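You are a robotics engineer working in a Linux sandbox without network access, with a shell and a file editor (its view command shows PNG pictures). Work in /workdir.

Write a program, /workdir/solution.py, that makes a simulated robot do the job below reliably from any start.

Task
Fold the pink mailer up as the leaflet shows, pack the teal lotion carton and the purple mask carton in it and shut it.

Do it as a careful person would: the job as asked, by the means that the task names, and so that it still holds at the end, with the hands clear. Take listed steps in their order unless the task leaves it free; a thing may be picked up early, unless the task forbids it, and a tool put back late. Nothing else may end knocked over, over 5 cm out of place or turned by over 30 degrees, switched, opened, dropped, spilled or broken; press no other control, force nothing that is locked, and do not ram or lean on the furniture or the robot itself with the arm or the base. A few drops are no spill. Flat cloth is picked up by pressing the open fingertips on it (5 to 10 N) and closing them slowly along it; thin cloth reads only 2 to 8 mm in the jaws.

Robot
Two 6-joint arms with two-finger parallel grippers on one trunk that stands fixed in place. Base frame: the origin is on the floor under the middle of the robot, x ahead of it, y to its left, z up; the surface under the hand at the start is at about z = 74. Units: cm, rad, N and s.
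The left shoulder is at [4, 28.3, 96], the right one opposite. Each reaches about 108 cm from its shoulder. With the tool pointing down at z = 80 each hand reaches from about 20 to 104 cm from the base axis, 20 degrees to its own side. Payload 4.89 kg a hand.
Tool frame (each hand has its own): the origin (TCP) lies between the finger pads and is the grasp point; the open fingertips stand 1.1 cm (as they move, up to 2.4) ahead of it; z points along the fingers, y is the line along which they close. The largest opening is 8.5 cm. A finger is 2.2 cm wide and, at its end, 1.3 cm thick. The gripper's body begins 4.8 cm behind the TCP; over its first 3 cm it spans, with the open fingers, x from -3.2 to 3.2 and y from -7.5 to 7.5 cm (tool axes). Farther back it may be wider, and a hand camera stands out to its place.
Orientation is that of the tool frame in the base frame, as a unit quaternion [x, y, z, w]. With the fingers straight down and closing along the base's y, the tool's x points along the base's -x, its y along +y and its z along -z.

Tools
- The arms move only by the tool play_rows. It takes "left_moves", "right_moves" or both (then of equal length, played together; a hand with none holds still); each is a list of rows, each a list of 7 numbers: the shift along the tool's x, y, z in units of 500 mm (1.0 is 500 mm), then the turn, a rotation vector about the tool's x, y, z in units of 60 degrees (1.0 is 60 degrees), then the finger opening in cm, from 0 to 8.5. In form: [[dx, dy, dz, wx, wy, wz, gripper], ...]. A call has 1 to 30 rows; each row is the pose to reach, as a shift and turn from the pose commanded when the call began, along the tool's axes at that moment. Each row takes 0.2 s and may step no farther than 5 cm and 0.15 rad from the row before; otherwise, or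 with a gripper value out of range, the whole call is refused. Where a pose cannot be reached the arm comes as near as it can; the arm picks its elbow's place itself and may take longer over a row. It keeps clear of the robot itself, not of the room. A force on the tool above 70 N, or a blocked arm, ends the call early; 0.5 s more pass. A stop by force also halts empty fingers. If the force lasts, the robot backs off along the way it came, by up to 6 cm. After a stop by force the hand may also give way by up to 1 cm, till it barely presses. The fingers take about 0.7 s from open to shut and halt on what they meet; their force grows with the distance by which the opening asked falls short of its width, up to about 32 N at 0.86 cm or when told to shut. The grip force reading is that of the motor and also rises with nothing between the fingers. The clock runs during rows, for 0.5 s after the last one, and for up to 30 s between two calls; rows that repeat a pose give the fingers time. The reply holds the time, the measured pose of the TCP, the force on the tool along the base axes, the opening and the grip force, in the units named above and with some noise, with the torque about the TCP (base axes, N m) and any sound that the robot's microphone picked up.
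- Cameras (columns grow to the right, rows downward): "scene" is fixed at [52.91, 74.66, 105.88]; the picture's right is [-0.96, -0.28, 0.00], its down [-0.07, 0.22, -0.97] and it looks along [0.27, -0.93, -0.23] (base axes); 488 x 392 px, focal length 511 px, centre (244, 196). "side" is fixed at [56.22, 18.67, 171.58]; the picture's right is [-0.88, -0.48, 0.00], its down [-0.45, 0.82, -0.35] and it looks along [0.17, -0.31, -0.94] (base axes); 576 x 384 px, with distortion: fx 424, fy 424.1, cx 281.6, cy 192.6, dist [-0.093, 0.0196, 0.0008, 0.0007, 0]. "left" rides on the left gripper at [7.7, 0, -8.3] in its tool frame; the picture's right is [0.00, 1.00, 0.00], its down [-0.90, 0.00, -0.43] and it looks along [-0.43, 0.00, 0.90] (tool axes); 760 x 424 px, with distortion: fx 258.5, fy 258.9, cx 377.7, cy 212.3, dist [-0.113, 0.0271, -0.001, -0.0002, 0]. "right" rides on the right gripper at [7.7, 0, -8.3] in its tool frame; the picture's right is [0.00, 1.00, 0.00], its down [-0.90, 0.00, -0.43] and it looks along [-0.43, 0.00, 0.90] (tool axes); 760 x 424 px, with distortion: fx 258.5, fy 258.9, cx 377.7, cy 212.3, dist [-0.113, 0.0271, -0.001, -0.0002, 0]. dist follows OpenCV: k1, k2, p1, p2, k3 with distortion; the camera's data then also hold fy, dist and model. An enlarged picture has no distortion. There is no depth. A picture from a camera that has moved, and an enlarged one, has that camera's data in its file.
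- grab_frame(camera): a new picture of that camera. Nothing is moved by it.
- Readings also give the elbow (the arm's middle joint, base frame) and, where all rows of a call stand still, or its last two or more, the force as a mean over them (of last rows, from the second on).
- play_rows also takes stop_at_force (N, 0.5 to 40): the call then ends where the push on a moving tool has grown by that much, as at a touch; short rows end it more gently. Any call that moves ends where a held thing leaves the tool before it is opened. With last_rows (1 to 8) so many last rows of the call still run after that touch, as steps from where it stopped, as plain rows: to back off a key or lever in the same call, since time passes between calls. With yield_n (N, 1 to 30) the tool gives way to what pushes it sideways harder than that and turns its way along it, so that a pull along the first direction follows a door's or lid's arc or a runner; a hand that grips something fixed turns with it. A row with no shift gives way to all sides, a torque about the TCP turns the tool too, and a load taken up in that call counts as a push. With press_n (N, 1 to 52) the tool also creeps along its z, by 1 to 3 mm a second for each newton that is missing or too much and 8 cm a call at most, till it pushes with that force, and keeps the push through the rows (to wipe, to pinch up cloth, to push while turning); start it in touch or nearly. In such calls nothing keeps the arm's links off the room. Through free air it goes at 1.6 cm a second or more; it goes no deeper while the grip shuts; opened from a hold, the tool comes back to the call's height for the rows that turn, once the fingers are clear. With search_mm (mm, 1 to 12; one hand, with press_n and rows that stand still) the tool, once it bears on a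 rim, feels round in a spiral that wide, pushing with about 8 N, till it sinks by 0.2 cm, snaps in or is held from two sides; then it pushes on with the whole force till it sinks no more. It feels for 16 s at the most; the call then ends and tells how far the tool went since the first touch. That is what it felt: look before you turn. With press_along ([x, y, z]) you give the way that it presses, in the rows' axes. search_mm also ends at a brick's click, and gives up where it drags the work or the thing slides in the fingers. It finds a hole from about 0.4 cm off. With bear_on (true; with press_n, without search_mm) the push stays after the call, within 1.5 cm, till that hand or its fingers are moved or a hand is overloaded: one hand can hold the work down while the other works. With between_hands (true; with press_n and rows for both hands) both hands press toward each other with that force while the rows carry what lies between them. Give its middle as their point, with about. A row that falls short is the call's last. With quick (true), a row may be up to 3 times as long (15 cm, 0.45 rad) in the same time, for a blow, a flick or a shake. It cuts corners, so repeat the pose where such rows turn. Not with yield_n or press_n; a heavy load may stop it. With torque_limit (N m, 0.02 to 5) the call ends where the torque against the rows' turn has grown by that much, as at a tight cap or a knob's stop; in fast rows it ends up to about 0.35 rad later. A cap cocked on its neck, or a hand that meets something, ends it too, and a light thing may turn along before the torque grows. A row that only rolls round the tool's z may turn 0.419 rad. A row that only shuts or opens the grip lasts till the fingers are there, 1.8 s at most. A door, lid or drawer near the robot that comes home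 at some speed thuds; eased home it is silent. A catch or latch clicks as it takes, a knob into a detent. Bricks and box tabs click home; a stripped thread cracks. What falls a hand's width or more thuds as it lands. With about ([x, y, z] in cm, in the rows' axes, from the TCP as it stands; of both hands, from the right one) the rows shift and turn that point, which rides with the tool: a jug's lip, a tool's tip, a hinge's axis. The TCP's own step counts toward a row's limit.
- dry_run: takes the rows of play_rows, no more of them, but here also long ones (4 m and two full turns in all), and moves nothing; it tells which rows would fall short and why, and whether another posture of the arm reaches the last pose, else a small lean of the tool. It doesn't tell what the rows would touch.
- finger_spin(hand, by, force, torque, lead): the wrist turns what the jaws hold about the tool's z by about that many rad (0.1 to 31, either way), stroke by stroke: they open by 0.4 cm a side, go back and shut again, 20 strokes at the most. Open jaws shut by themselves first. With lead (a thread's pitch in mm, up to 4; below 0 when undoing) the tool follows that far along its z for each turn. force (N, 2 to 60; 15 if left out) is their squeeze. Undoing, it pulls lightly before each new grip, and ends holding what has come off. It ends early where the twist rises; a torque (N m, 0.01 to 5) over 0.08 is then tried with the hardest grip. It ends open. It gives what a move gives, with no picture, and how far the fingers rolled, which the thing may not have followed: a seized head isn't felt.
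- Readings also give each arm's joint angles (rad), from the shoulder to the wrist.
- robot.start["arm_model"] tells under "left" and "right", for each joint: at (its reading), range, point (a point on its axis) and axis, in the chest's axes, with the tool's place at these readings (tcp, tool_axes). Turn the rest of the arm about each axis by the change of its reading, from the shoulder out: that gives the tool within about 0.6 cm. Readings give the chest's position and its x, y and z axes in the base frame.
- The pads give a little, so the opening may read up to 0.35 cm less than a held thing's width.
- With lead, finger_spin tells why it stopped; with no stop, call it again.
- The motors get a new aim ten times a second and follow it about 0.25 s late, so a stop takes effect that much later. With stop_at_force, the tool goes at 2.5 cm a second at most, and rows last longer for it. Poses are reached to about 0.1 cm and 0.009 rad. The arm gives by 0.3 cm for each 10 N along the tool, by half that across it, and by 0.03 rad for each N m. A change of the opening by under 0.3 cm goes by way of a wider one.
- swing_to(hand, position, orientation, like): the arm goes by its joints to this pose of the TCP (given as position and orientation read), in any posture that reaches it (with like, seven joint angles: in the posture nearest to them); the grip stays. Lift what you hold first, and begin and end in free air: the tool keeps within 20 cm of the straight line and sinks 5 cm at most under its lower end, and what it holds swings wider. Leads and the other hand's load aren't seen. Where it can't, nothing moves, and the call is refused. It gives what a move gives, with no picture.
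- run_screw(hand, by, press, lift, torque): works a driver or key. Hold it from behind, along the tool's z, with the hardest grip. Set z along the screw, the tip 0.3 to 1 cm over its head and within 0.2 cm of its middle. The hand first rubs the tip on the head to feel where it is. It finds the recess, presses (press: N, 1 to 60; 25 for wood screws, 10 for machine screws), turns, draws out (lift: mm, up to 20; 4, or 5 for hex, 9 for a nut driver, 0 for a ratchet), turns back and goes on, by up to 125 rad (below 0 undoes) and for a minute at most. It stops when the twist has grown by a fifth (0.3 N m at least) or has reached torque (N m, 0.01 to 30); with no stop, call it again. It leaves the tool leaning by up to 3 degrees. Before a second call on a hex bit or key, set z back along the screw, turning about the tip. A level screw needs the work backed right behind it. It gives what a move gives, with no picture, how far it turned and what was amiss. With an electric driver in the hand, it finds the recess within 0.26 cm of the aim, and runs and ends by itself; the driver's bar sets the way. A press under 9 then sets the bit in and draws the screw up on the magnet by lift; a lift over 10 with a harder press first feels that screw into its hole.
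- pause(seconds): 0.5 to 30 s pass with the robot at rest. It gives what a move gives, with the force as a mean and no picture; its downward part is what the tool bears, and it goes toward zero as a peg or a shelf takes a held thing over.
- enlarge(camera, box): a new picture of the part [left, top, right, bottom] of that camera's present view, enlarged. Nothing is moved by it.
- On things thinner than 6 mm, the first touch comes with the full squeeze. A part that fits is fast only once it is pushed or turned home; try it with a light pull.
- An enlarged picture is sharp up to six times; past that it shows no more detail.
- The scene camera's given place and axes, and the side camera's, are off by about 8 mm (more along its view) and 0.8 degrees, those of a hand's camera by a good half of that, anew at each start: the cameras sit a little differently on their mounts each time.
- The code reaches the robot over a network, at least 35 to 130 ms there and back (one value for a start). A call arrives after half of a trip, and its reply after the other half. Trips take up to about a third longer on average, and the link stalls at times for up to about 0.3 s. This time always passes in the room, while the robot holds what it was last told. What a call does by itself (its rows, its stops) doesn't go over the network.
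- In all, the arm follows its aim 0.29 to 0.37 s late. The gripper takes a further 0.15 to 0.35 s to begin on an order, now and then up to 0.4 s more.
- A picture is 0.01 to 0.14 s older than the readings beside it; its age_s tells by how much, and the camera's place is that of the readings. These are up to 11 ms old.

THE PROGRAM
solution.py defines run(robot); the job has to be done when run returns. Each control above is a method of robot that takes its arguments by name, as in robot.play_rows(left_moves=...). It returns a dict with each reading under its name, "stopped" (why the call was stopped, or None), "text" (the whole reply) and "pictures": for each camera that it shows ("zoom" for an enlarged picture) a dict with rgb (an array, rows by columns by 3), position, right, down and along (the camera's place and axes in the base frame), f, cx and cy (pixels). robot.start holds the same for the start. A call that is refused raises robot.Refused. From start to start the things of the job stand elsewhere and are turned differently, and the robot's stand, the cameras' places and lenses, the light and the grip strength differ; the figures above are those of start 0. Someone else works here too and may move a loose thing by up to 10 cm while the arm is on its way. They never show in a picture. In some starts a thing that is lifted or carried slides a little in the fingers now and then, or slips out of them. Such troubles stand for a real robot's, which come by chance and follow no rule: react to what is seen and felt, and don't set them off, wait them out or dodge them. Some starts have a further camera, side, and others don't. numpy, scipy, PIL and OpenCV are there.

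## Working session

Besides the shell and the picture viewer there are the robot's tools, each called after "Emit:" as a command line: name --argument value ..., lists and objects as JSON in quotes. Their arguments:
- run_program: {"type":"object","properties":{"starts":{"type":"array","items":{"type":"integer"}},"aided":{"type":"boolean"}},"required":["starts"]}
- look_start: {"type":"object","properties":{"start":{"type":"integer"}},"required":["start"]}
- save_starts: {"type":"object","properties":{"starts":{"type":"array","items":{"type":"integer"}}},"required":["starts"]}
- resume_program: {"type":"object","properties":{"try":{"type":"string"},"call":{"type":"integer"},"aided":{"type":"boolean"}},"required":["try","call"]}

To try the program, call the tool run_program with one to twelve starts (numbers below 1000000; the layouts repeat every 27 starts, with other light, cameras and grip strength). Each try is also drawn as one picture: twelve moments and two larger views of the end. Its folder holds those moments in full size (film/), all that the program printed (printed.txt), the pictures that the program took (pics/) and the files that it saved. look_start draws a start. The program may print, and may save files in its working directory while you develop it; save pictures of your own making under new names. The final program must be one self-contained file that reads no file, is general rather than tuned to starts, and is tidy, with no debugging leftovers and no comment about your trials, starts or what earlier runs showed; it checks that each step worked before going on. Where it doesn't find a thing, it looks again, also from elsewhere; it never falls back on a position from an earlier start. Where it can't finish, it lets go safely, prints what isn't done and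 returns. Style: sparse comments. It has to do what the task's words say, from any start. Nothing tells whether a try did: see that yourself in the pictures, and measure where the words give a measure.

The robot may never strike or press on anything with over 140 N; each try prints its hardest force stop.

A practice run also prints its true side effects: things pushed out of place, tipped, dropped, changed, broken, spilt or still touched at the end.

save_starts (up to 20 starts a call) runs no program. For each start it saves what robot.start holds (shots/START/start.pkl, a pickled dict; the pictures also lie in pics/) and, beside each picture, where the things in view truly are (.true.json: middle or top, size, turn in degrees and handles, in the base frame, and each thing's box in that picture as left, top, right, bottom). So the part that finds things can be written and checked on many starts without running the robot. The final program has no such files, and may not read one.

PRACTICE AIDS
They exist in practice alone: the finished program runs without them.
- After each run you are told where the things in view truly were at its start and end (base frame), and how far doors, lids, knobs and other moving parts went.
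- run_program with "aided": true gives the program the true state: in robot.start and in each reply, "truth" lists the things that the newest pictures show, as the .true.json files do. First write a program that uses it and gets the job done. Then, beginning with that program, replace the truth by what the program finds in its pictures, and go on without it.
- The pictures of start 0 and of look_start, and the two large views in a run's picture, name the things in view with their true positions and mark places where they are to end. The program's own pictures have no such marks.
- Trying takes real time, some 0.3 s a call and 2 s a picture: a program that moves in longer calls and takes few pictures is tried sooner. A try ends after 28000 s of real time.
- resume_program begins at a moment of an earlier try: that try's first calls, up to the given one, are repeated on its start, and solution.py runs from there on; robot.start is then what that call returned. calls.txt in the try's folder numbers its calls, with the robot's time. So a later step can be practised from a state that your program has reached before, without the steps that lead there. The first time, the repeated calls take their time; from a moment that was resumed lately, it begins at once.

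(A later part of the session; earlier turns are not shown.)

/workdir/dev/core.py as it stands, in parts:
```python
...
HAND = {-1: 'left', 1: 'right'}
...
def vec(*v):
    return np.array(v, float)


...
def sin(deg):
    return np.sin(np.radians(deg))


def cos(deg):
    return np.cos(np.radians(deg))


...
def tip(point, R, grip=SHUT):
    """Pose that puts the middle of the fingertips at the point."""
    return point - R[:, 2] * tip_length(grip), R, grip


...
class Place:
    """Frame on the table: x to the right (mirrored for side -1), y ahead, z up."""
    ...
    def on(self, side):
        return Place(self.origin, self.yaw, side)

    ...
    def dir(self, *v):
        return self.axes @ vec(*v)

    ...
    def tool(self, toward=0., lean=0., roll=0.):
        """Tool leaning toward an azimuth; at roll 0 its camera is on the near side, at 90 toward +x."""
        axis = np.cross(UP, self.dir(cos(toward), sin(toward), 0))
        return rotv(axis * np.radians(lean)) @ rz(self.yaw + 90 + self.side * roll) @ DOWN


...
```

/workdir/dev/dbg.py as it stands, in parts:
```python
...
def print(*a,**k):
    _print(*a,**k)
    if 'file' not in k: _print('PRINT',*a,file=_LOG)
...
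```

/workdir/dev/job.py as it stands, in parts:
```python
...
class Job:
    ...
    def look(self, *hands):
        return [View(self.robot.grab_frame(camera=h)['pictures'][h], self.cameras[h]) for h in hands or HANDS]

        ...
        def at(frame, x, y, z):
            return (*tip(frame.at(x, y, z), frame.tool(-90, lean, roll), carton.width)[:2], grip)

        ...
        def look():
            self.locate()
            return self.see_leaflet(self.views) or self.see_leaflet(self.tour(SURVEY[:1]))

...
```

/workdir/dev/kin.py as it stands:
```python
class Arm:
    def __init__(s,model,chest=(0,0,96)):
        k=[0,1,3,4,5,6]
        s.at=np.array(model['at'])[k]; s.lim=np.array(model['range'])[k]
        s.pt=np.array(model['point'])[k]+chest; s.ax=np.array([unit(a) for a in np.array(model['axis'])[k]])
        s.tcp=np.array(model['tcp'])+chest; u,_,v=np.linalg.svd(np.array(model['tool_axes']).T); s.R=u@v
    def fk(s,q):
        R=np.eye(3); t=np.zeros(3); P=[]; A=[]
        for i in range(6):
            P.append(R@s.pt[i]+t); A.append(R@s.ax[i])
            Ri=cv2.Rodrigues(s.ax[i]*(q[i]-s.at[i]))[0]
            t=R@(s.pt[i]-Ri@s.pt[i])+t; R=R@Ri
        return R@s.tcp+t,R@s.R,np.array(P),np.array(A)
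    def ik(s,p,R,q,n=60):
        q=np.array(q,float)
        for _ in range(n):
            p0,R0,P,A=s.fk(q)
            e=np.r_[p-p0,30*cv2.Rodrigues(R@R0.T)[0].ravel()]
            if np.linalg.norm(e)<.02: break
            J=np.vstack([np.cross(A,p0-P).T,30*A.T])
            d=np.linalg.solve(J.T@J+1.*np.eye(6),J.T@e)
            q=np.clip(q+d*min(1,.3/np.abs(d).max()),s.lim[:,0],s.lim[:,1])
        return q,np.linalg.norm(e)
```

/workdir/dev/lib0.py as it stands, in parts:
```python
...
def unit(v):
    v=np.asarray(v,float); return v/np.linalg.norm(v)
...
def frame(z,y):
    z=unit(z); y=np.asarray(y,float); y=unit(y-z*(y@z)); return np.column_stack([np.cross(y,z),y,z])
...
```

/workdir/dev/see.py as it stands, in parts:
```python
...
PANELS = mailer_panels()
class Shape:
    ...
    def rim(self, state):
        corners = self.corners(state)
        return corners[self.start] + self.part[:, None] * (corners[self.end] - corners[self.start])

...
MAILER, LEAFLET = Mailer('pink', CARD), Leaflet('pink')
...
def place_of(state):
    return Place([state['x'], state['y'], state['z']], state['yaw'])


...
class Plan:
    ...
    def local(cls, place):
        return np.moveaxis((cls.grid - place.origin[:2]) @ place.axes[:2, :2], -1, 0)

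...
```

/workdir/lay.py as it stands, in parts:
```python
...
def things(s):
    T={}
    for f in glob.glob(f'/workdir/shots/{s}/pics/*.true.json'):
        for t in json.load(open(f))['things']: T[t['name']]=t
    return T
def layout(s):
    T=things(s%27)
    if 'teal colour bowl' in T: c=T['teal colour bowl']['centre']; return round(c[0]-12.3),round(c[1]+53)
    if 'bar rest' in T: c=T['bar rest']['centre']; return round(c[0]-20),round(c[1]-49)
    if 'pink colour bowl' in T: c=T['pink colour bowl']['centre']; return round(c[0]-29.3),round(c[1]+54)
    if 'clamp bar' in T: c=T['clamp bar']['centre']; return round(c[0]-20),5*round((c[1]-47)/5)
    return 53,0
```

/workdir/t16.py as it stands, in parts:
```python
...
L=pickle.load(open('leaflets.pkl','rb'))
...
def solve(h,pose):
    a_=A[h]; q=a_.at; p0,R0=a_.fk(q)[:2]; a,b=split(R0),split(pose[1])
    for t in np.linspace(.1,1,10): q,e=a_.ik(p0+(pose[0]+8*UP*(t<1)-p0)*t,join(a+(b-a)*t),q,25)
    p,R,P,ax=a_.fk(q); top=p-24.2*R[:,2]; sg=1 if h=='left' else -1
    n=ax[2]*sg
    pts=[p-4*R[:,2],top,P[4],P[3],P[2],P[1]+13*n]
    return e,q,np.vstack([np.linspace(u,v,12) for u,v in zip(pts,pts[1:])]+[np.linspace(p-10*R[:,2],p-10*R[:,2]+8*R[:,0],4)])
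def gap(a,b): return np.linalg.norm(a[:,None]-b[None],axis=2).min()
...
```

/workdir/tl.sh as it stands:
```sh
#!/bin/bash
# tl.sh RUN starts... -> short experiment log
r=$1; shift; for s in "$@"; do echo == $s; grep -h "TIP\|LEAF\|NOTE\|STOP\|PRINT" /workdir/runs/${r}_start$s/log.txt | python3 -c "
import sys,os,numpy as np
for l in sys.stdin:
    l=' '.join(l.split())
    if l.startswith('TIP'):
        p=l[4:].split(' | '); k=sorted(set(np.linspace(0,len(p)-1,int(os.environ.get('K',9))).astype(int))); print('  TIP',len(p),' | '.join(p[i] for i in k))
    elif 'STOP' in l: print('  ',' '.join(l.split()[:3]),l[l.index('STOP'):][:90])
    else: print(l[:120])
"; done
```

```bash
cd /workdir; K=11 ./tl.sh 057 0 4 13 14 17 18 22
```

```text
== 0
LEAF True [0.89] [100.24 -0.57] -88.5 [-3. 3.5]
NOTE draw front 15.5 391
LEAF True [0.92] [84.97 0.78] -85.2 [-2.9 3.8]
NOTE draw front 0.8 392
LEAF True [0.86] [83.24 0.77] -84.9 [-3. 3.9]
NOTE draw front -1.1 392
NOTE pinch front [ 58.84 -11.03 74.12] 302 right catch -3.0 3.9
NOTE seat [0.04 0.24 8.3 ] [ 60.75 -10.98 76.7 ] 63.0,-60 F87
NOTE stop -3.0 -3.0 [84.12 5.24 78.46] [-0.85 -0.52 0. ]
   #38 t83 _pull:1567 STOP stopped in row 11 (left hand): the force on the tool changed by as much as was asked;
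NOTE touched -0.3
NOTE wanted 44.0
  TIP 4 t3 1.12 A7,7 g0.86 M-0.7 B6,5 [63.4,-74 F97] | t8 5.23 A9,8 g1.08 M-1.0 B8,7 [60.8,-81 F98] | t10 8.91 A7,7 g0.91 M-0.9 B6,6 [57.3,-75 F98] | t15 13.82 A14,14 g0.91 M-0.7 B13,10 [53.2,-76 F98]
NOTE released 63.2,-59 F58
NOTE ironed [-1.91 0.14 9.9 ] 62.1,-60
   #53 t123 _pull:1598 STOP stopped in row 3 (right hand): the held thing left the tool; the commanded pose is no
LEAF True [0.99] [86.24 11.82] -93.8 [9.6 2.6]
NOTE after 62.1,-61 F17
== 4
LEAF True [0.85] [92.63 -15.95] -88.8 [-6.5 3.2]
NOTE draw left inner 4.6 339
LEAF True [0.93] [89.29 -15.82] -85.6 [-6.2 4.6]
NOTE draw left inner 1.3 342
LEAF True [0.91] [87.53 -15.71] -84.3 [-6.1 4.9]
NOTE draw left inner -0.8 344
NOTE pinch left inner [54.8 -0.67 74.12] 254 left catch -6.1 4.9
NOTE seat [-0.75 -0.33 7.26] [55.7 -0.46 76.74] 70.5,-11 lt6 li79
NOTE stop -6.1 -6.1 [ 87.38 -11.18 78.46] [-0.96 0.27 0. ]
   #38 t76 _pull:1567 STOP stopped in row 8 (right hand): the force on the tool changed by as much as was asked;
NOTE touched -1.3
NOTE wanted 38.080000000000005
  TIP 10 t5 0.80 A12,18 g0.30 M0.3 B17,5 [69.4,-14 rt5 lt9 li86] | t10 1.36 A27,30 g0.34 M0.2 B29,8 [68.9,-14 lt8 li86] | t15 2.66 A35,33 g0.48 M0.5 B33,13 [67.8,-13 lt5 li88] | t20 3.39 A35,36 g0.31 M0.7 B37,19 [67.2,-12 lt5 li89] | t25 3.58 A37,36 g0.38 M0.7 B38,20 [67.0,-12 lt5 li88] | t32 3.69 A37,37 g0.41 M0.8 B39,20 [67.0,-11 lt6 li88] | t42 3.80 A37,37 g0.42 M0.7 B39,21 [66.9,-10 lt6 li88] | t61 3.97 A37,37 g0.44 M0.7 B38,21 [66.8,-9 lt6 li88] | t94 4.60 A37,37 g0.41 M0.5 B38,21 [66.3,-6 lt6 li87] | t112 7.48 A37,22 g0.00 M0.0 B22,13 [67.7,-2 li50]
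   #61 t189 _pull:1586 STOP stopped in row 1 (left hand): the held thing left the tool; the commanded pose is now
NOTE released 72.0,0 li49
NOTE ironed [-0.11 -0.34 3.73] 71.3,0 li48
LEAF True [0.89] [92.52 -15.57] -66.3 [-8.3 5.2]
NOTE after 71.6,2 li48
== 13
LEAF True [0.86] [97.28 9.89] -90.0 [16.1 5.1]
NOTE draw front 23.0 323
LEAF True [0.9] [84.94 5.60] -101.8 [16.1 5.4]
NOTE draw front 11.0 313
LEAF True [0.89] [73.59 5.01] -105.5 [16.2 5.3]
NOTE draw front -0.2 309
NOTE pinch front [53.68 8.46 74.12] 219 left catch 16.2 5.3
NOTE seat [ 1.71 -1.81 7.83] [55.75 8.46 76.71] 53.4,-140 F80
NOTE stop 16.2 16.2 [ 70.21 -11.95 78.46] [-0.63 0.77 0. ]
   #38 t83 _pull:1567 STOP stopped in row 10 (right hand): the force on the tool changed by as much as was asked
NOTE touched -0.4
NOTE wanted 31.200000000000003
  TIP 14 t5 0.90 A12,18 g0.34 M0.1 B15,6 [52.7,-140 F96] | t10 1.70 A25,30 g0.51 M0.2 B25,8 [52.3,-139 F92] | t14 1.82 A30,30 g0.57 M0.2 B26,8 [52.3,-139 F91] | t21 1.91 A30,30 g0.58 M0.2 B27,9 [52.3,-139 F91] | t51 2.33 A30,30 g0.39 M0.3 B28,11 [52.0,-138 F93] | t84 2.81 A31,30 g0.35 M0.4 B29,12 [51.7,-137 F94] | t116 3.28 A31,30 g0.39 M0.4 B29,13 [51.4,-136 F94] | t167 4.47 A30,29 g0.35 M0.4 B27,14 [50.7,-134 F94 lfe6] | t177 4.89 A30,29 g0.36 M0.4 B26,13 [50.5,-133 F95 lfe7] | t195 7.47 A30,7 g0.39 M0.2 B6,3 [48.5,-135 F99 lfe7] | t200 14.83 A1,1 g0.31 M-0.0 B-0,0 [42.6,-142 F99]
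NOTE released 52.0,-141 F58
NOTE ironed [-0.68 1.91 14.91] 51.7,-141
   #73 t306 _pull:1598 STOP stopped in row 3 (left hand): the held thing left the tool; the commanded pose is now
LEAF True [0.88] [73.73 3.38] -104.4 [16. 4.5]
NOTE after 51.6,-141
== 14
LEAF True [0.8] [99.32 12.44] -98.5 [1.6 3.7]
NOTE draw right inner 1.8 339
LEAF True [0.95] [97.53 12.26] -98.3 [1.5 4.5]
NOTE draw right inner 1.8 335
LEAF True [0.96] [95.23 12.19] -97.4 [1.6 5. ]
NOTE draw right inner -0.1 335
NOTE pinch right inner [65.03 24.93 74.12] 245 left catch 1.6 5.0
NOTE seat [-0.96 -0.09 8.82] [65.67 25.17 76.71] 78.8,157 rt5 ri79
NOTE stop 1.6 1.6 [94.84 9.22 78.46] [-0.9 0.43 0. ]
   #39 t76 _pull:1567 STOP stopped in row 8 (right hand): the force on the tool changed by as much as was asked;
NOTE touched -1.7
NOTE wanted 50
  TIP 9 t5 0.89 A12,18 g0.32 M0.3 B16,5 [77.5,155 rt8 lt10 ri88 li-5] | t10 1.60 A26,30 g0.32 M0.4 B28,7 [76.9,156 rt7 lt7 ri88] | t15 2.46 A38,41 g0.30 M0.6 B40,9 [76.3,156 rt7 ri87] | t20 5.48 A37,42 g0.35 M0.7 B42,18 [73.8,158 ri89] | t26 6.68 A44,46 g0.32 M0.8 B47,22 [72.8,159 rt5 ri88] | t31 7.10 A48,48 g0.29 M0.7 B49,23 [72.5,159 rt5 ri88] | t38 7.19 A49,49 g0.43 M0.6 B50,24 [72.4,160 rt5 ri88] | t49 7.03 A50,51 g0.35 M0.6 B52,25 [72.6,162 rt5 ri87] | t68 10.02 A51,9 g0.01 M0.0 B9,4 [76.5,163 ri48]
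   #60 t145 _pull:1586 STOP stopped in row 1 (left hand): the held thing left the tool; the commanded pose is now
NOTE released 81.1,162 ri48
NOTE ironed [0.36 0.1 5.74] 80.9,162 ri47
LEAF True [0.99] [99.00 9.97] -111.0 [2.1 3.6]
NOTE after 81.1,161 ri47
== 17
LEAF True [0.88] [95.21 -0.27] -102.5 [-13.6 7.8]
NOTE draw front 13.7 369
LEAF True [0.88] [85.15 0.94] -99.0 [-13.8 7.7]
NOTE draw front 3.2 372
LEAF True [0.89] [81.37 1.25] -97.2 [-13.7 7.7]
NOTE draw front -0.7 374
NOTE pinch front [59.88 8.87 74.12] 284 right catch -13.7 7.7
   #34 t68 _pull:1556 STOP stopped in row 9 (right hand): the held thing left the tool; the commanded pose is no
NOTE seat [ 2.3 -1.1 7.7] [60.76 8.82 76.69] 64.9,-76 F81
NOTE stop -13.7 -13.7 [83.47 16.39 78.46] [-0.97 -0.25 0. ]
   #39 t78 _pull:1567 STOP stopped in row 11 (left hand): the force on the tool changed by as much as was asked;
NOTE touched -0.1
NOTE wanted 50
  TIP 15 t5 0.72 A13,19 g0.30 M-0.2 B16,5 [63.8,-76 F96] | t10 1.16 A28,31 g0.30 M-0.1 B28,7 [63.5,-76 F94] | t17 1.64 A39,42 g0.30 M-0.1 B39,10 [63.1,-76 F93] | t47 2.26 A49,48 g0.30 M-0.2 B48,14 [62.5,-77 F92] | t80 2.57 A49,48 g0.30 M-0.1 B48,14 [62.3,-77 F92] | t145 3.20 A50,48 g0.30 M-0.2 B48,16 [61.7,-77 F92] | t178 3.54 A49,48 g0.30 M-0.2 B47,16 [61.3,-77 F93] | t211 3.93 A49,48 g0.30 M-0.3 B48,16 [61.0,-77 F92] | t262 4.98 A49,48 g0.28 M-0.4 B49,18 [60.0,-77 F94] | t295 5.87 A49,48 g0.28 M-0.6 B49,20 [59.2,-78 F93] | t346 6.90 A49,47 g0.37 M-0.6 B48,22 [58.2,-78 F92]
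NOTE released 63.1,-77 F59
NOTE ironed [-1.03 -1.25 13.26] 62.8,-76
   #79 t448 _pull:1598 STOP stopped in row 3 (right hand): the held thing left the tool; the commanded pose is no
LEAF True [0.94] [83.63 2.47] -101.5 [-14.8 3.6]
NOTE after 62.8,-76 F15
== 18
LEAF True [0.89] [98.66 -3.23] -87.8 [15.5 2.4]
NOTE draw left inner 9.8 343
LEAF True [0.93] [89.29 -2.95] -86.4 [15.3 2.3]
NOTE draw left inner 0.5 344
LEAF True [0.9] [87.78 -2.73] -86.9 [15.5 2.6]
NOTE draw left inner -1.0 345
NOTE pinch left inner [54.61 -8.76 74.12] 255 left catch 15.5 2.6
== 22
LEAF True [0.93] [99.74 -1.97] -99.1 [-5.7 6.7]
NOTE draw front 20.9 380
LEAF False [0.21] [83.04 -1.97] -99.1 [-4.7 21.3]
LEAF False [0.21] [83.04 -1.97] -99.1 [-4.7 21.3]
NOTE draw front 18.4 383
LEAF False [0.08] [68.34 -1.97] -99.1 [-5.2 39.8]
LEAF False [0.16] [68.34 -1.97] -99.1 [-5.2 39.8]
NOTE draw left inner 20.4 293
LEAF False [0.0] [52.02 -1.97] -99.1 [-4.4 59.3]
LEAF False [0.1] [52.02 -1.97] -99.1 [-4.4 59.3]
NOTE draw right inner 40.9 479
LEAF False [0.0] [19.28 -1.97] -99.1 [-6.7 83.8]
LEAF False [0.0] [19.28 -1.97] -99.1 [-6.7 83.8]
NOTE draw right inner 33.0 479
LEAF False [0.0] [-7.13 -1.97] -99.1 [ -8.6 116. ]
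LEAF False [0.0] [-7.13 -1.97] -99.1 [ -8.6 116. ]
```

```bash
cd /workdir
ls runs/057_start14/pics | grep png | tr '\n' ' '; echo; ls runs/057_start4/pics | grep scene; cat mont.py
```

```text
000_left.png 000_right.png 000_scene.png 000_side.png 002_left.png 003_right.png 006_left.png 007_right.png 010_left.png 011_right.png 021_left.png 022_right.png 032_left.png 033_right.png 051_scene.png 078_scene.png 091_left.png 092_right.png 
000_scene.json
000_scene.png
050_scene.json
050_scene.png
079_scene.json
079_scene.png
import sys,glob
from PIL import Image, ImageDraw
def mont(files,out,cols=3,w=None):
    ims=[Image.open(f).convert('RGB') for f in files]
    if w: ims=[i.resize((w,int(i.height*w/i.width)),Image.LANCZOS) for i in ims]
    W=max(i.width for i in ims);H=max(i.height for i in ims)
    M=Image.new('RGB',(W*cols,H*((len(ims)+cols-1)//cols)))
    for k,(i,f) in enumerate(zip(ims,files)):
        ImageDraw.Draw(i).text((3,3),f.split('/')[-1][:-4],fill=(255,255,0))
        M.paste(i,(W*(k%cols),H*(k//cols)))
    M.save(out)
if __name__=='__main__':
    mont(sys.argv[3:],'/workdir/m.png',int(sys.argv[1]),int(sys.argv[2]) or None)
```

```bash
cd /workdir && python3 mont.py 2 760 runs/057_start14/pics/051_scene.png runs/057_start14/pics/078_scene.png runs/057_start4/pics/050_scene.png runs/057_start4/pics/079_scene.png
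```

```text
(no output)
```

View /workdir/m.png

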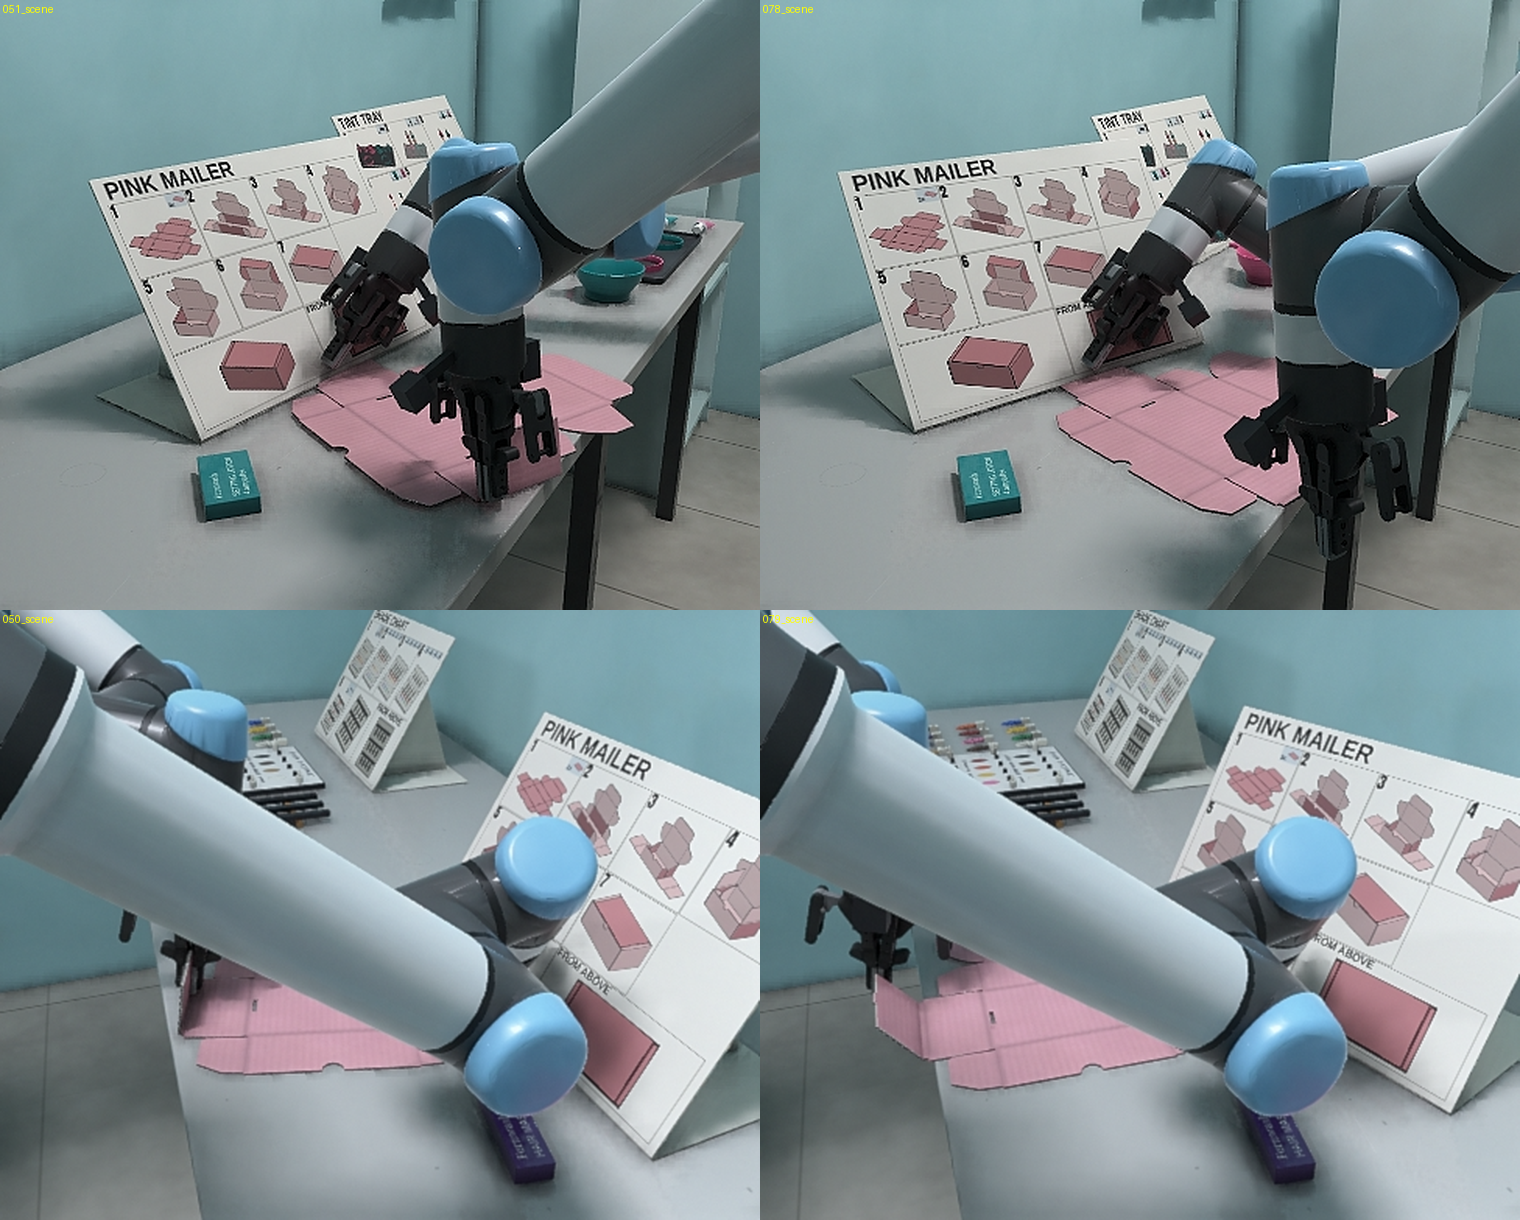

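```bash
cd /workdir && grep -v "^  *TRUE\|LEAF" runs/057_start22/log.txt | sed -n 1,32p | cut -c1-165; echo; tail -5 runs/057_start18/log.txt | cut -c1-200; echo; grep "^#3[0-7]" runs/057_start0/log.txt | cut -c1-150
```

```text
=== step 0 find the things after call 0
#1 t2 tour:605 l[ 61.5  21.8 113.4] r[ 61.5 -22.  113.2] lF[ 0. -0.  1.]g0.00 rF[-0.  0.  0.]g0.00 | [75.9, 1.1, 74.2] -69 t1 ro=-1   
#4 t6 tour:605 l[ 75.9  22.  110.3] r[ 76.  -22.  110.4] lF[ 0. -0. -0.]g0.00 rF[-0.  0.  0.]g0.00 | [76.9, 0.9, 74.2] -70 t1 ro=-1   
#7 t13 tour:605 l[ 76.   22.  110.3] r[ 76.  -22.  110.4] lF[ 0.  0. -0.]g0.00 rF[ 0.  0. -0.]g0.00 | [78.3, 0.6, 74.2] -70 t1 ro=-1   
#10 t18 tour:605 l[ 59.4  36.  116.3] r[ 59.4 -35.9 116.3] lF[-0.  0.  0.]g0.00 rF[-0.  0. -0.]g0.00 | [79.4, 0.4, 74.2] -70 t1    
#13 t21 tour:605 l[ 63.3  13.1 117.3] r[ 63.5 -12.7 117.3] lF[ 0. -1.  0.]g0.00 rF[0. 1. 0.]g0.00 | [79.9, 0.3, 74.2] -70 t1    
#16 t25 tour:605 l[ 71.9  34.  113.3] r[ 72.1 -34.  113.3] lF[0. 0. 0.]g0.00 rF[-0. -0.  0.]g0.00 | [80.6, 0.2, 74.3] -70 t1    
  SEE teal True q[0.0, 0.51] [72.54 31.08] 124.8 TRUE [72.1, 31.4, 74.9] 124.0
  SEE purple True q[0.0, 0.61] [85.13 -27.06] 91.6 TRUE [84.4, -27.1, 74.9] 88.0
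  SURVEY [0.0, 0.61] [80.50 0.18] -69.7  edge 53.79 centre 0.0 [-0.24  0.21 -0.55 -0.01  0.   -0.02] [-0.26 -0.29  0.09 -0.   -0.    0.01]
=== step 1 fold the back wall up after call 18
  NOTE draw front 20.9 380
#19 t33 slide:1039 l[73.5 18.2 88. ] r[73.9 -8.8 88.1] lF[ 0. -0. -0.]g0.00 rF[ 0.  0. -0.]g0.00 | [82.1, 0.1, 74.3] -70 t1 ro=-1   
#20 t35 slide:1042 l[73.3 18.2 79.4] r[73.9 -8.8 79.3] lF[1. 0. 0.]g0.00 rF[ 0. -0. -0.]g0.00 | [82.4, 0.1, 74.3] -70 t1 ro=-1   
#21 t36 slide:1043 l[73.3 18.3 77.5] r[73.9 -9.  77.5] lF[ 1. -0.  0.]g0.00 rF[-0. -1.  0.]g0.00 | [82.7, 0.0, 74.3] -70 t1 ro=-1   
#22 t38 slide:1045 l[73.4 18.3 76.8] r[73.9 -9.1 76.7] lF[-3.  0. 13.]g0.00 rF[-0. -1. 11.]g0.00 | [82.8, 0.0, 74.3] -71 t0 B=2 lo=-1   
#23 t44 slide:1046 l[57.  18.2 76.7] r[57.7 -9.1 76.7] lF[ 8. -0. 10.]g0.00 rF[ 7. -0. 12.]g0.00 | [77.2, 0.7, 74.2] -67 t1    
#24 t46 slide:1048 l[56.8 18.2 87. ] r[57.3 -9.1 86.9] lF[-0.  1. -0.]g0.00 rF[-0. -0.  1.]g0.00 | [77.8, 0.7, 74.2] -67 t1    
#25 t48 stand_by:709 l[52.9 25.9 98.2] r[ 53.1 -26.1  98. ] lF[-1.  0.  0.]g0.00 rF[-1. -1.  0.]g0.00 | [78.5, 0.7, 74.2] -67 t1    
  SEE True n2 q[0.04, 0.84] 0.3s [79.11 0.60] -66.6  
#28 t51 tour:605 l[ 61.6  22.1 113.1] r[ 61.5 -21.8 113.2] lF[-0.  0.  1.]g0.00 rF[ 0. -0.  1.]g0.00 | [79.5, 0.6, 74.2] -67 t1    
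  NOTE draw front 18.4 383
#31 t54 slide:1039 l[71.3 18.3 87.8] r[72.9 -8.8 87.8] lF[ 0. -1. -0.]g0.00 rF[ 0.  0. -0.]g0.00 | [80.6, 0.6, 74.3] -68 t1    
#32 t56 slide:1042 l[71.3 18.5 79.4] r[73.1 -8.8 79.7] lF[-0. -0. -0.]g0.00 rF[ 0. -0.  0.]g0.00 | [81.2, 0.6, 74.2] -68 t1    
#33 t58 slide:1043 l[71.2 18.4 77.5] r[73.1 -8.7 77.7] lF[ 1. -1.  0.]g0.00 rF[-0. -0. -0.]g0.00 | [81.7, 0.6, 74.2] -68 t1    
#34 t59 slide:1045 l[71.3 18.4 76.8] r[73.  -8.7 76.7] lF[-3.  0. 14.]g0.00 rF[ 1. -1.  6.]g0.00 | [82.0, 0.6, 74.3] -68 t0 B=1   
#35 t65 slide:1046 l[56.8 18.4 76.7] r[58.5 -8.8 76.7] lF[ 7.  1. 12.]g0.00 rF[ 6. -2. 12.]g0.00 | [80.9, 0.7, 74.2] -67 t1    
#36 t67 slide:1048 l[56.4 18.3 86.9] r[58.2 -8.6 86.9] lF[-1.  0. -1.]g0.00 rF[-0. -0. -0.]g0.00 | [81.6, 0.7, 74.2] -67 t1    
#37 t69 stand_by:709 l[53.1 25.8 98.2] r[ 53.2 -25.7  98.4] lF[-0.  0.  0.]g0.00 rF[-1. -1.  0.]g0.00 | [82.5, 0.7, 74.2] -67 t1    
  SEE True n2 q[0.11, 0.9] 0.4s [83.09 0.50] -66.8  
#40 t72 tour:605 l[ 61.7  22.  113.3] r[ 61.5 -22.  113.6] lF[0. 0. 1.]g0.00 rF[-0.  0.  1.]g0.00 | [83.6, 0.6, 74.2] -68 t1    
  NOTE draw left inner 20.4 293

#28 dry _pull:1545 left_moves every row is in reach
  NOTE pinch left inner [54.61 -8.76 74.12] 255 left catch 15.5 2.6
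#29 t56 _pull:1548 l[49.9 -7.3 76.2] lF[-0.  0.  0.]g8.49 rF[ 0. -0.  1.]g0.01 | [69.2, -14.8, 74.3] -15 t1 F=1 B=-2   
#30 t58 _pull:1549 l[51.8 -8.1 78.1] lF[ 3. -0.  6.]g0.76 rF[-0.  0.  0.]g0.01 | [71.2, -15.4, 74.2] -14 t1 F=1 B=-1 lt=8 li=26   
#31 t60 pinch:1101 l[51.8 -8.1 78. ] lF[ 3. -1.  8.]g0.76 rF[-0. -0. -0.]g0.01 | [71.2, -15.4, 74.2] -14 t1 F=1 B=-1 lt=7 li=27   

#30 t64 _pull:1549 r[ 56.4 -12.4  78.2] lF[ 0.  0. -0.]g0.02 rF[ 1.  2. 11.]g0.35 | [62.1, -4.4, 74.2] -60 t0 F=47   
#31 t65 pinch:1101 r[ 56.4 -12.5  78.2] lF[ 0. -0.  0.]g0.02 rF[ 0.  1. 13.]g0.35 | [62.0, -4.5, 74.2] -60 t1 F=48   
#32 t67 _pull:1554 r[ 60.7 -10.9  79.4] lF[-0. -0. -0.]g0.02 rF[-1. -0.  8.]g0.26 | [62.9, -4.7, 74.2] -58 t0 F=90   
#33 t70 _pull:1555 r[ 60.7 -10.9  79.6] lF[-0.  0. -0.]g0.02 rF[-0.  0.  1.]g0.76 | [63.5, -4.2, 74.4] -59 t2 F=79 B=2   
#34 t73 _pull:1556 r[ 60.8 -11.   76.7] lF[-0.  0. -0.]g0.02 rF[0. 0. 8.]g0.50 | [63.0, -4.2, 74.2] -60 t0 F=87   
#35 t75 pinch:1101 r[ 60.7 -10.9  76.7] lF[-0.  0.  0.]g0.02 rF[ 0. -0.  9.]g0.35 | [62.8, -4.1, 74.1] -60 t0 F=90   
#36 t76 _pull:1559 r[ 61.  -10.7  76.9] lF[ 1.  0. -0.]g0.02 rF[-2.  1.  3.]g0.35 | [62.7, -4.1, 74.2] -60 t1 F=99   
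#37 t80 _pull:1566 l[81.   4.9 80.5] lF[ 0.  0. -0.]g0.02 rF[ 3. -1.  2.]g0.27 | [62.6, -4.2, 74.2] -59 t0 F=100 rw=-1   
```

```bash
cd /workdir && cat > t17.py <<'P'
__name__='x'; exec(open('t16.py').read())
HANDLES={'front':7,'flap':5.5,'left inner':3.2,'right inner':3.2}
def fork(frame,beta,gamma):
    up,n,ex=frame.dir(0,cos(61),sin(61)),frame.dir(0,-sin(61),cos(61)),frame.dir(1,0,0)
    back=cos(beta)*(cos(gamma)*up+sin(gamma)*ex)+sin(beta)*n
    x=cos(beta)*n-sin(beta)*(cos(gamma)*up+sin(gamma)*ex)
    return np.column_stack([x,np.cross(-back,x),-back])
for s in (0,4,6,13,14,17,18,22,23):
  for square in (1,0):
    T=things(s); m=T['pink mailer']; m=dict(x=m['centre'][0],y=m['centre'][1],z=74,yaw=m['yaw']); e,o=layout(s); lf=dict(L[s])
    blank,board=place_of(m),place_of(lf)
    x,y,_=board.local(MAILER.rim(m)).T; u=(np.abs(x)<21)&(y>-.3); along=(x[u].min()+x[u].max())/2
    catch=blank.local(board.at(along,0,0))[:2]
    name=min(HANDLES,key=lambda n:unit(catch-PANELS[n][1])@PANELS[n][2]+.5*blank.dir(*PANELS[n][2],0)[0])
    _,point,(x,y),_=PANELS[name]
    if square and name!='front': continue
    far=blank.local(board.at(along,-28,0))[:2] if square else catch
    point=point+vec(y,-x)*np.clip((far-point)@vec(y,-x),-HANDLES[name],HANDLES[name])
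    c=Place(blank.at(*point,.12),blank.yaw+np.degrees(np.arctan2(x,-y)))
    d=c.origin[0]-e-2; m['x']-=d; lf['x']-=d
    c=Place(c.origin-[d,0,0],c.yaw); board=place_of(lf); catch=board.at(along,0,0); way=unit((catch-c.origin)*[1,1,0])
    print(s,name,'drag %.1f'%d,c.origin[:2],'along %.0f'%along,catch[:2],'crease %.0f board %.0f'%tuple(np.degrees(np.arcsin(way@q.dir(1,0,0))) for q in (c,board)),end=' ')
    for side in (-1,1):
        f=c.on(side); out=[]
        a=solve(HAND[side],tip(f.at(0,0,.2),f.tool(-90,-8,90)))
        for beta,gamma in ((35,0),(35,20),(35,35),(48,25)):
            R=fork(board.on(-side),beta,gamma)
            b=solve(HAND[-side],tip(catch+[1,0,3],R,8.5)); out.append('%.0f%s'%(gap(a[2],b[2]),'!' if b[0]>.1 or b[1][2]<.2 else ''))
        print('|',HAND[side][0],*out,end=' ')
    print()
P
python3 t17.py
```

```text
0 front drag 9.7 [60.  -2.8] along -1 [90.   0.6] crease 25 board -5 | l 16! 17 19 14 | r 16! 19 20 15 
0 front drag 16.2 [ 60.  -13.5] along -1 [83.6  0.6] crease -0 board -30 | l 9 9 8 5 | r 18 20 21 18 
4 left inner drag 5.1 [55.   5.7] along -6 [87.5 -9.5] crease 0 board 27 | l 24 28 28 26 | r 12! 16 17 14 
6 front drag 8.8 [ 55.  -10.8] along 9 [86.2 -5.7] crease -14 board 2 | l 16 17 19 13 | r 19! 21 21 18 
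6 front drag 9.5 [55. -3.] along 9 [85.5 -5.7] crease 0 board 16 | l 17 20 22 17 | r 16 16 17 12 
13 front drag 14.4 [55.  -2.4] along 15 [83.2 -5. ] crease -32 board 6 | l 14 17 17 13 | r 15 17 18 13 
13 front drag 22.8 [55.   8.8] along 15 [74.8 -5. ] crease -2 board 36 | l 16 17 18 16 | r 9 6 6 2 
14 right inner drag 1.4 [65.  21.9] along 2 [97.2 10.2] crease 0 board 12 | l 26! 23! 22! 23! | r 8! 13! 16 13 
17 front drag 13.1 [60.  18.5] along -13 [85.6 12. ] crease 23 board 1 | l 14! 17 17 15 | r 11 12 13 8 
17 front drag 14.8 [60.   8.2] along -13 [84. 12.] crease -0 board -22 | l 9! 11 13 7 | r 11 16 17 14 
18 left inner drag 10.4 [55.  -8.3] along 16 [ 89.8 -18.9] crease 0 board 20 | l 22 26 28 23 | r 19! 17! 19! 15! 
22 front drag 13.2 [55.   5.9] along -6 [83.1  5.5] crease 22 board -8 | l 15 17 18 13 | r 14 16 18 13 
22 front drag 16.9 [55.  -3.8] along -6 [79.4  5.5] crease 0 board -30 | l 11 9 10 4 | r 15 19 19 17 
23 front drag 16.9 [55.  19.6] along -3 [84.4 10.7] crease -30 board 17 | l 19! 20 21 18 | r 14 15 15 10 
23 front drag 27.1 [55.  29.1] along -3 [74.2 10.7] crease -3 board 44 | l 20 21 22 20 | r 5 6 4 2 
```

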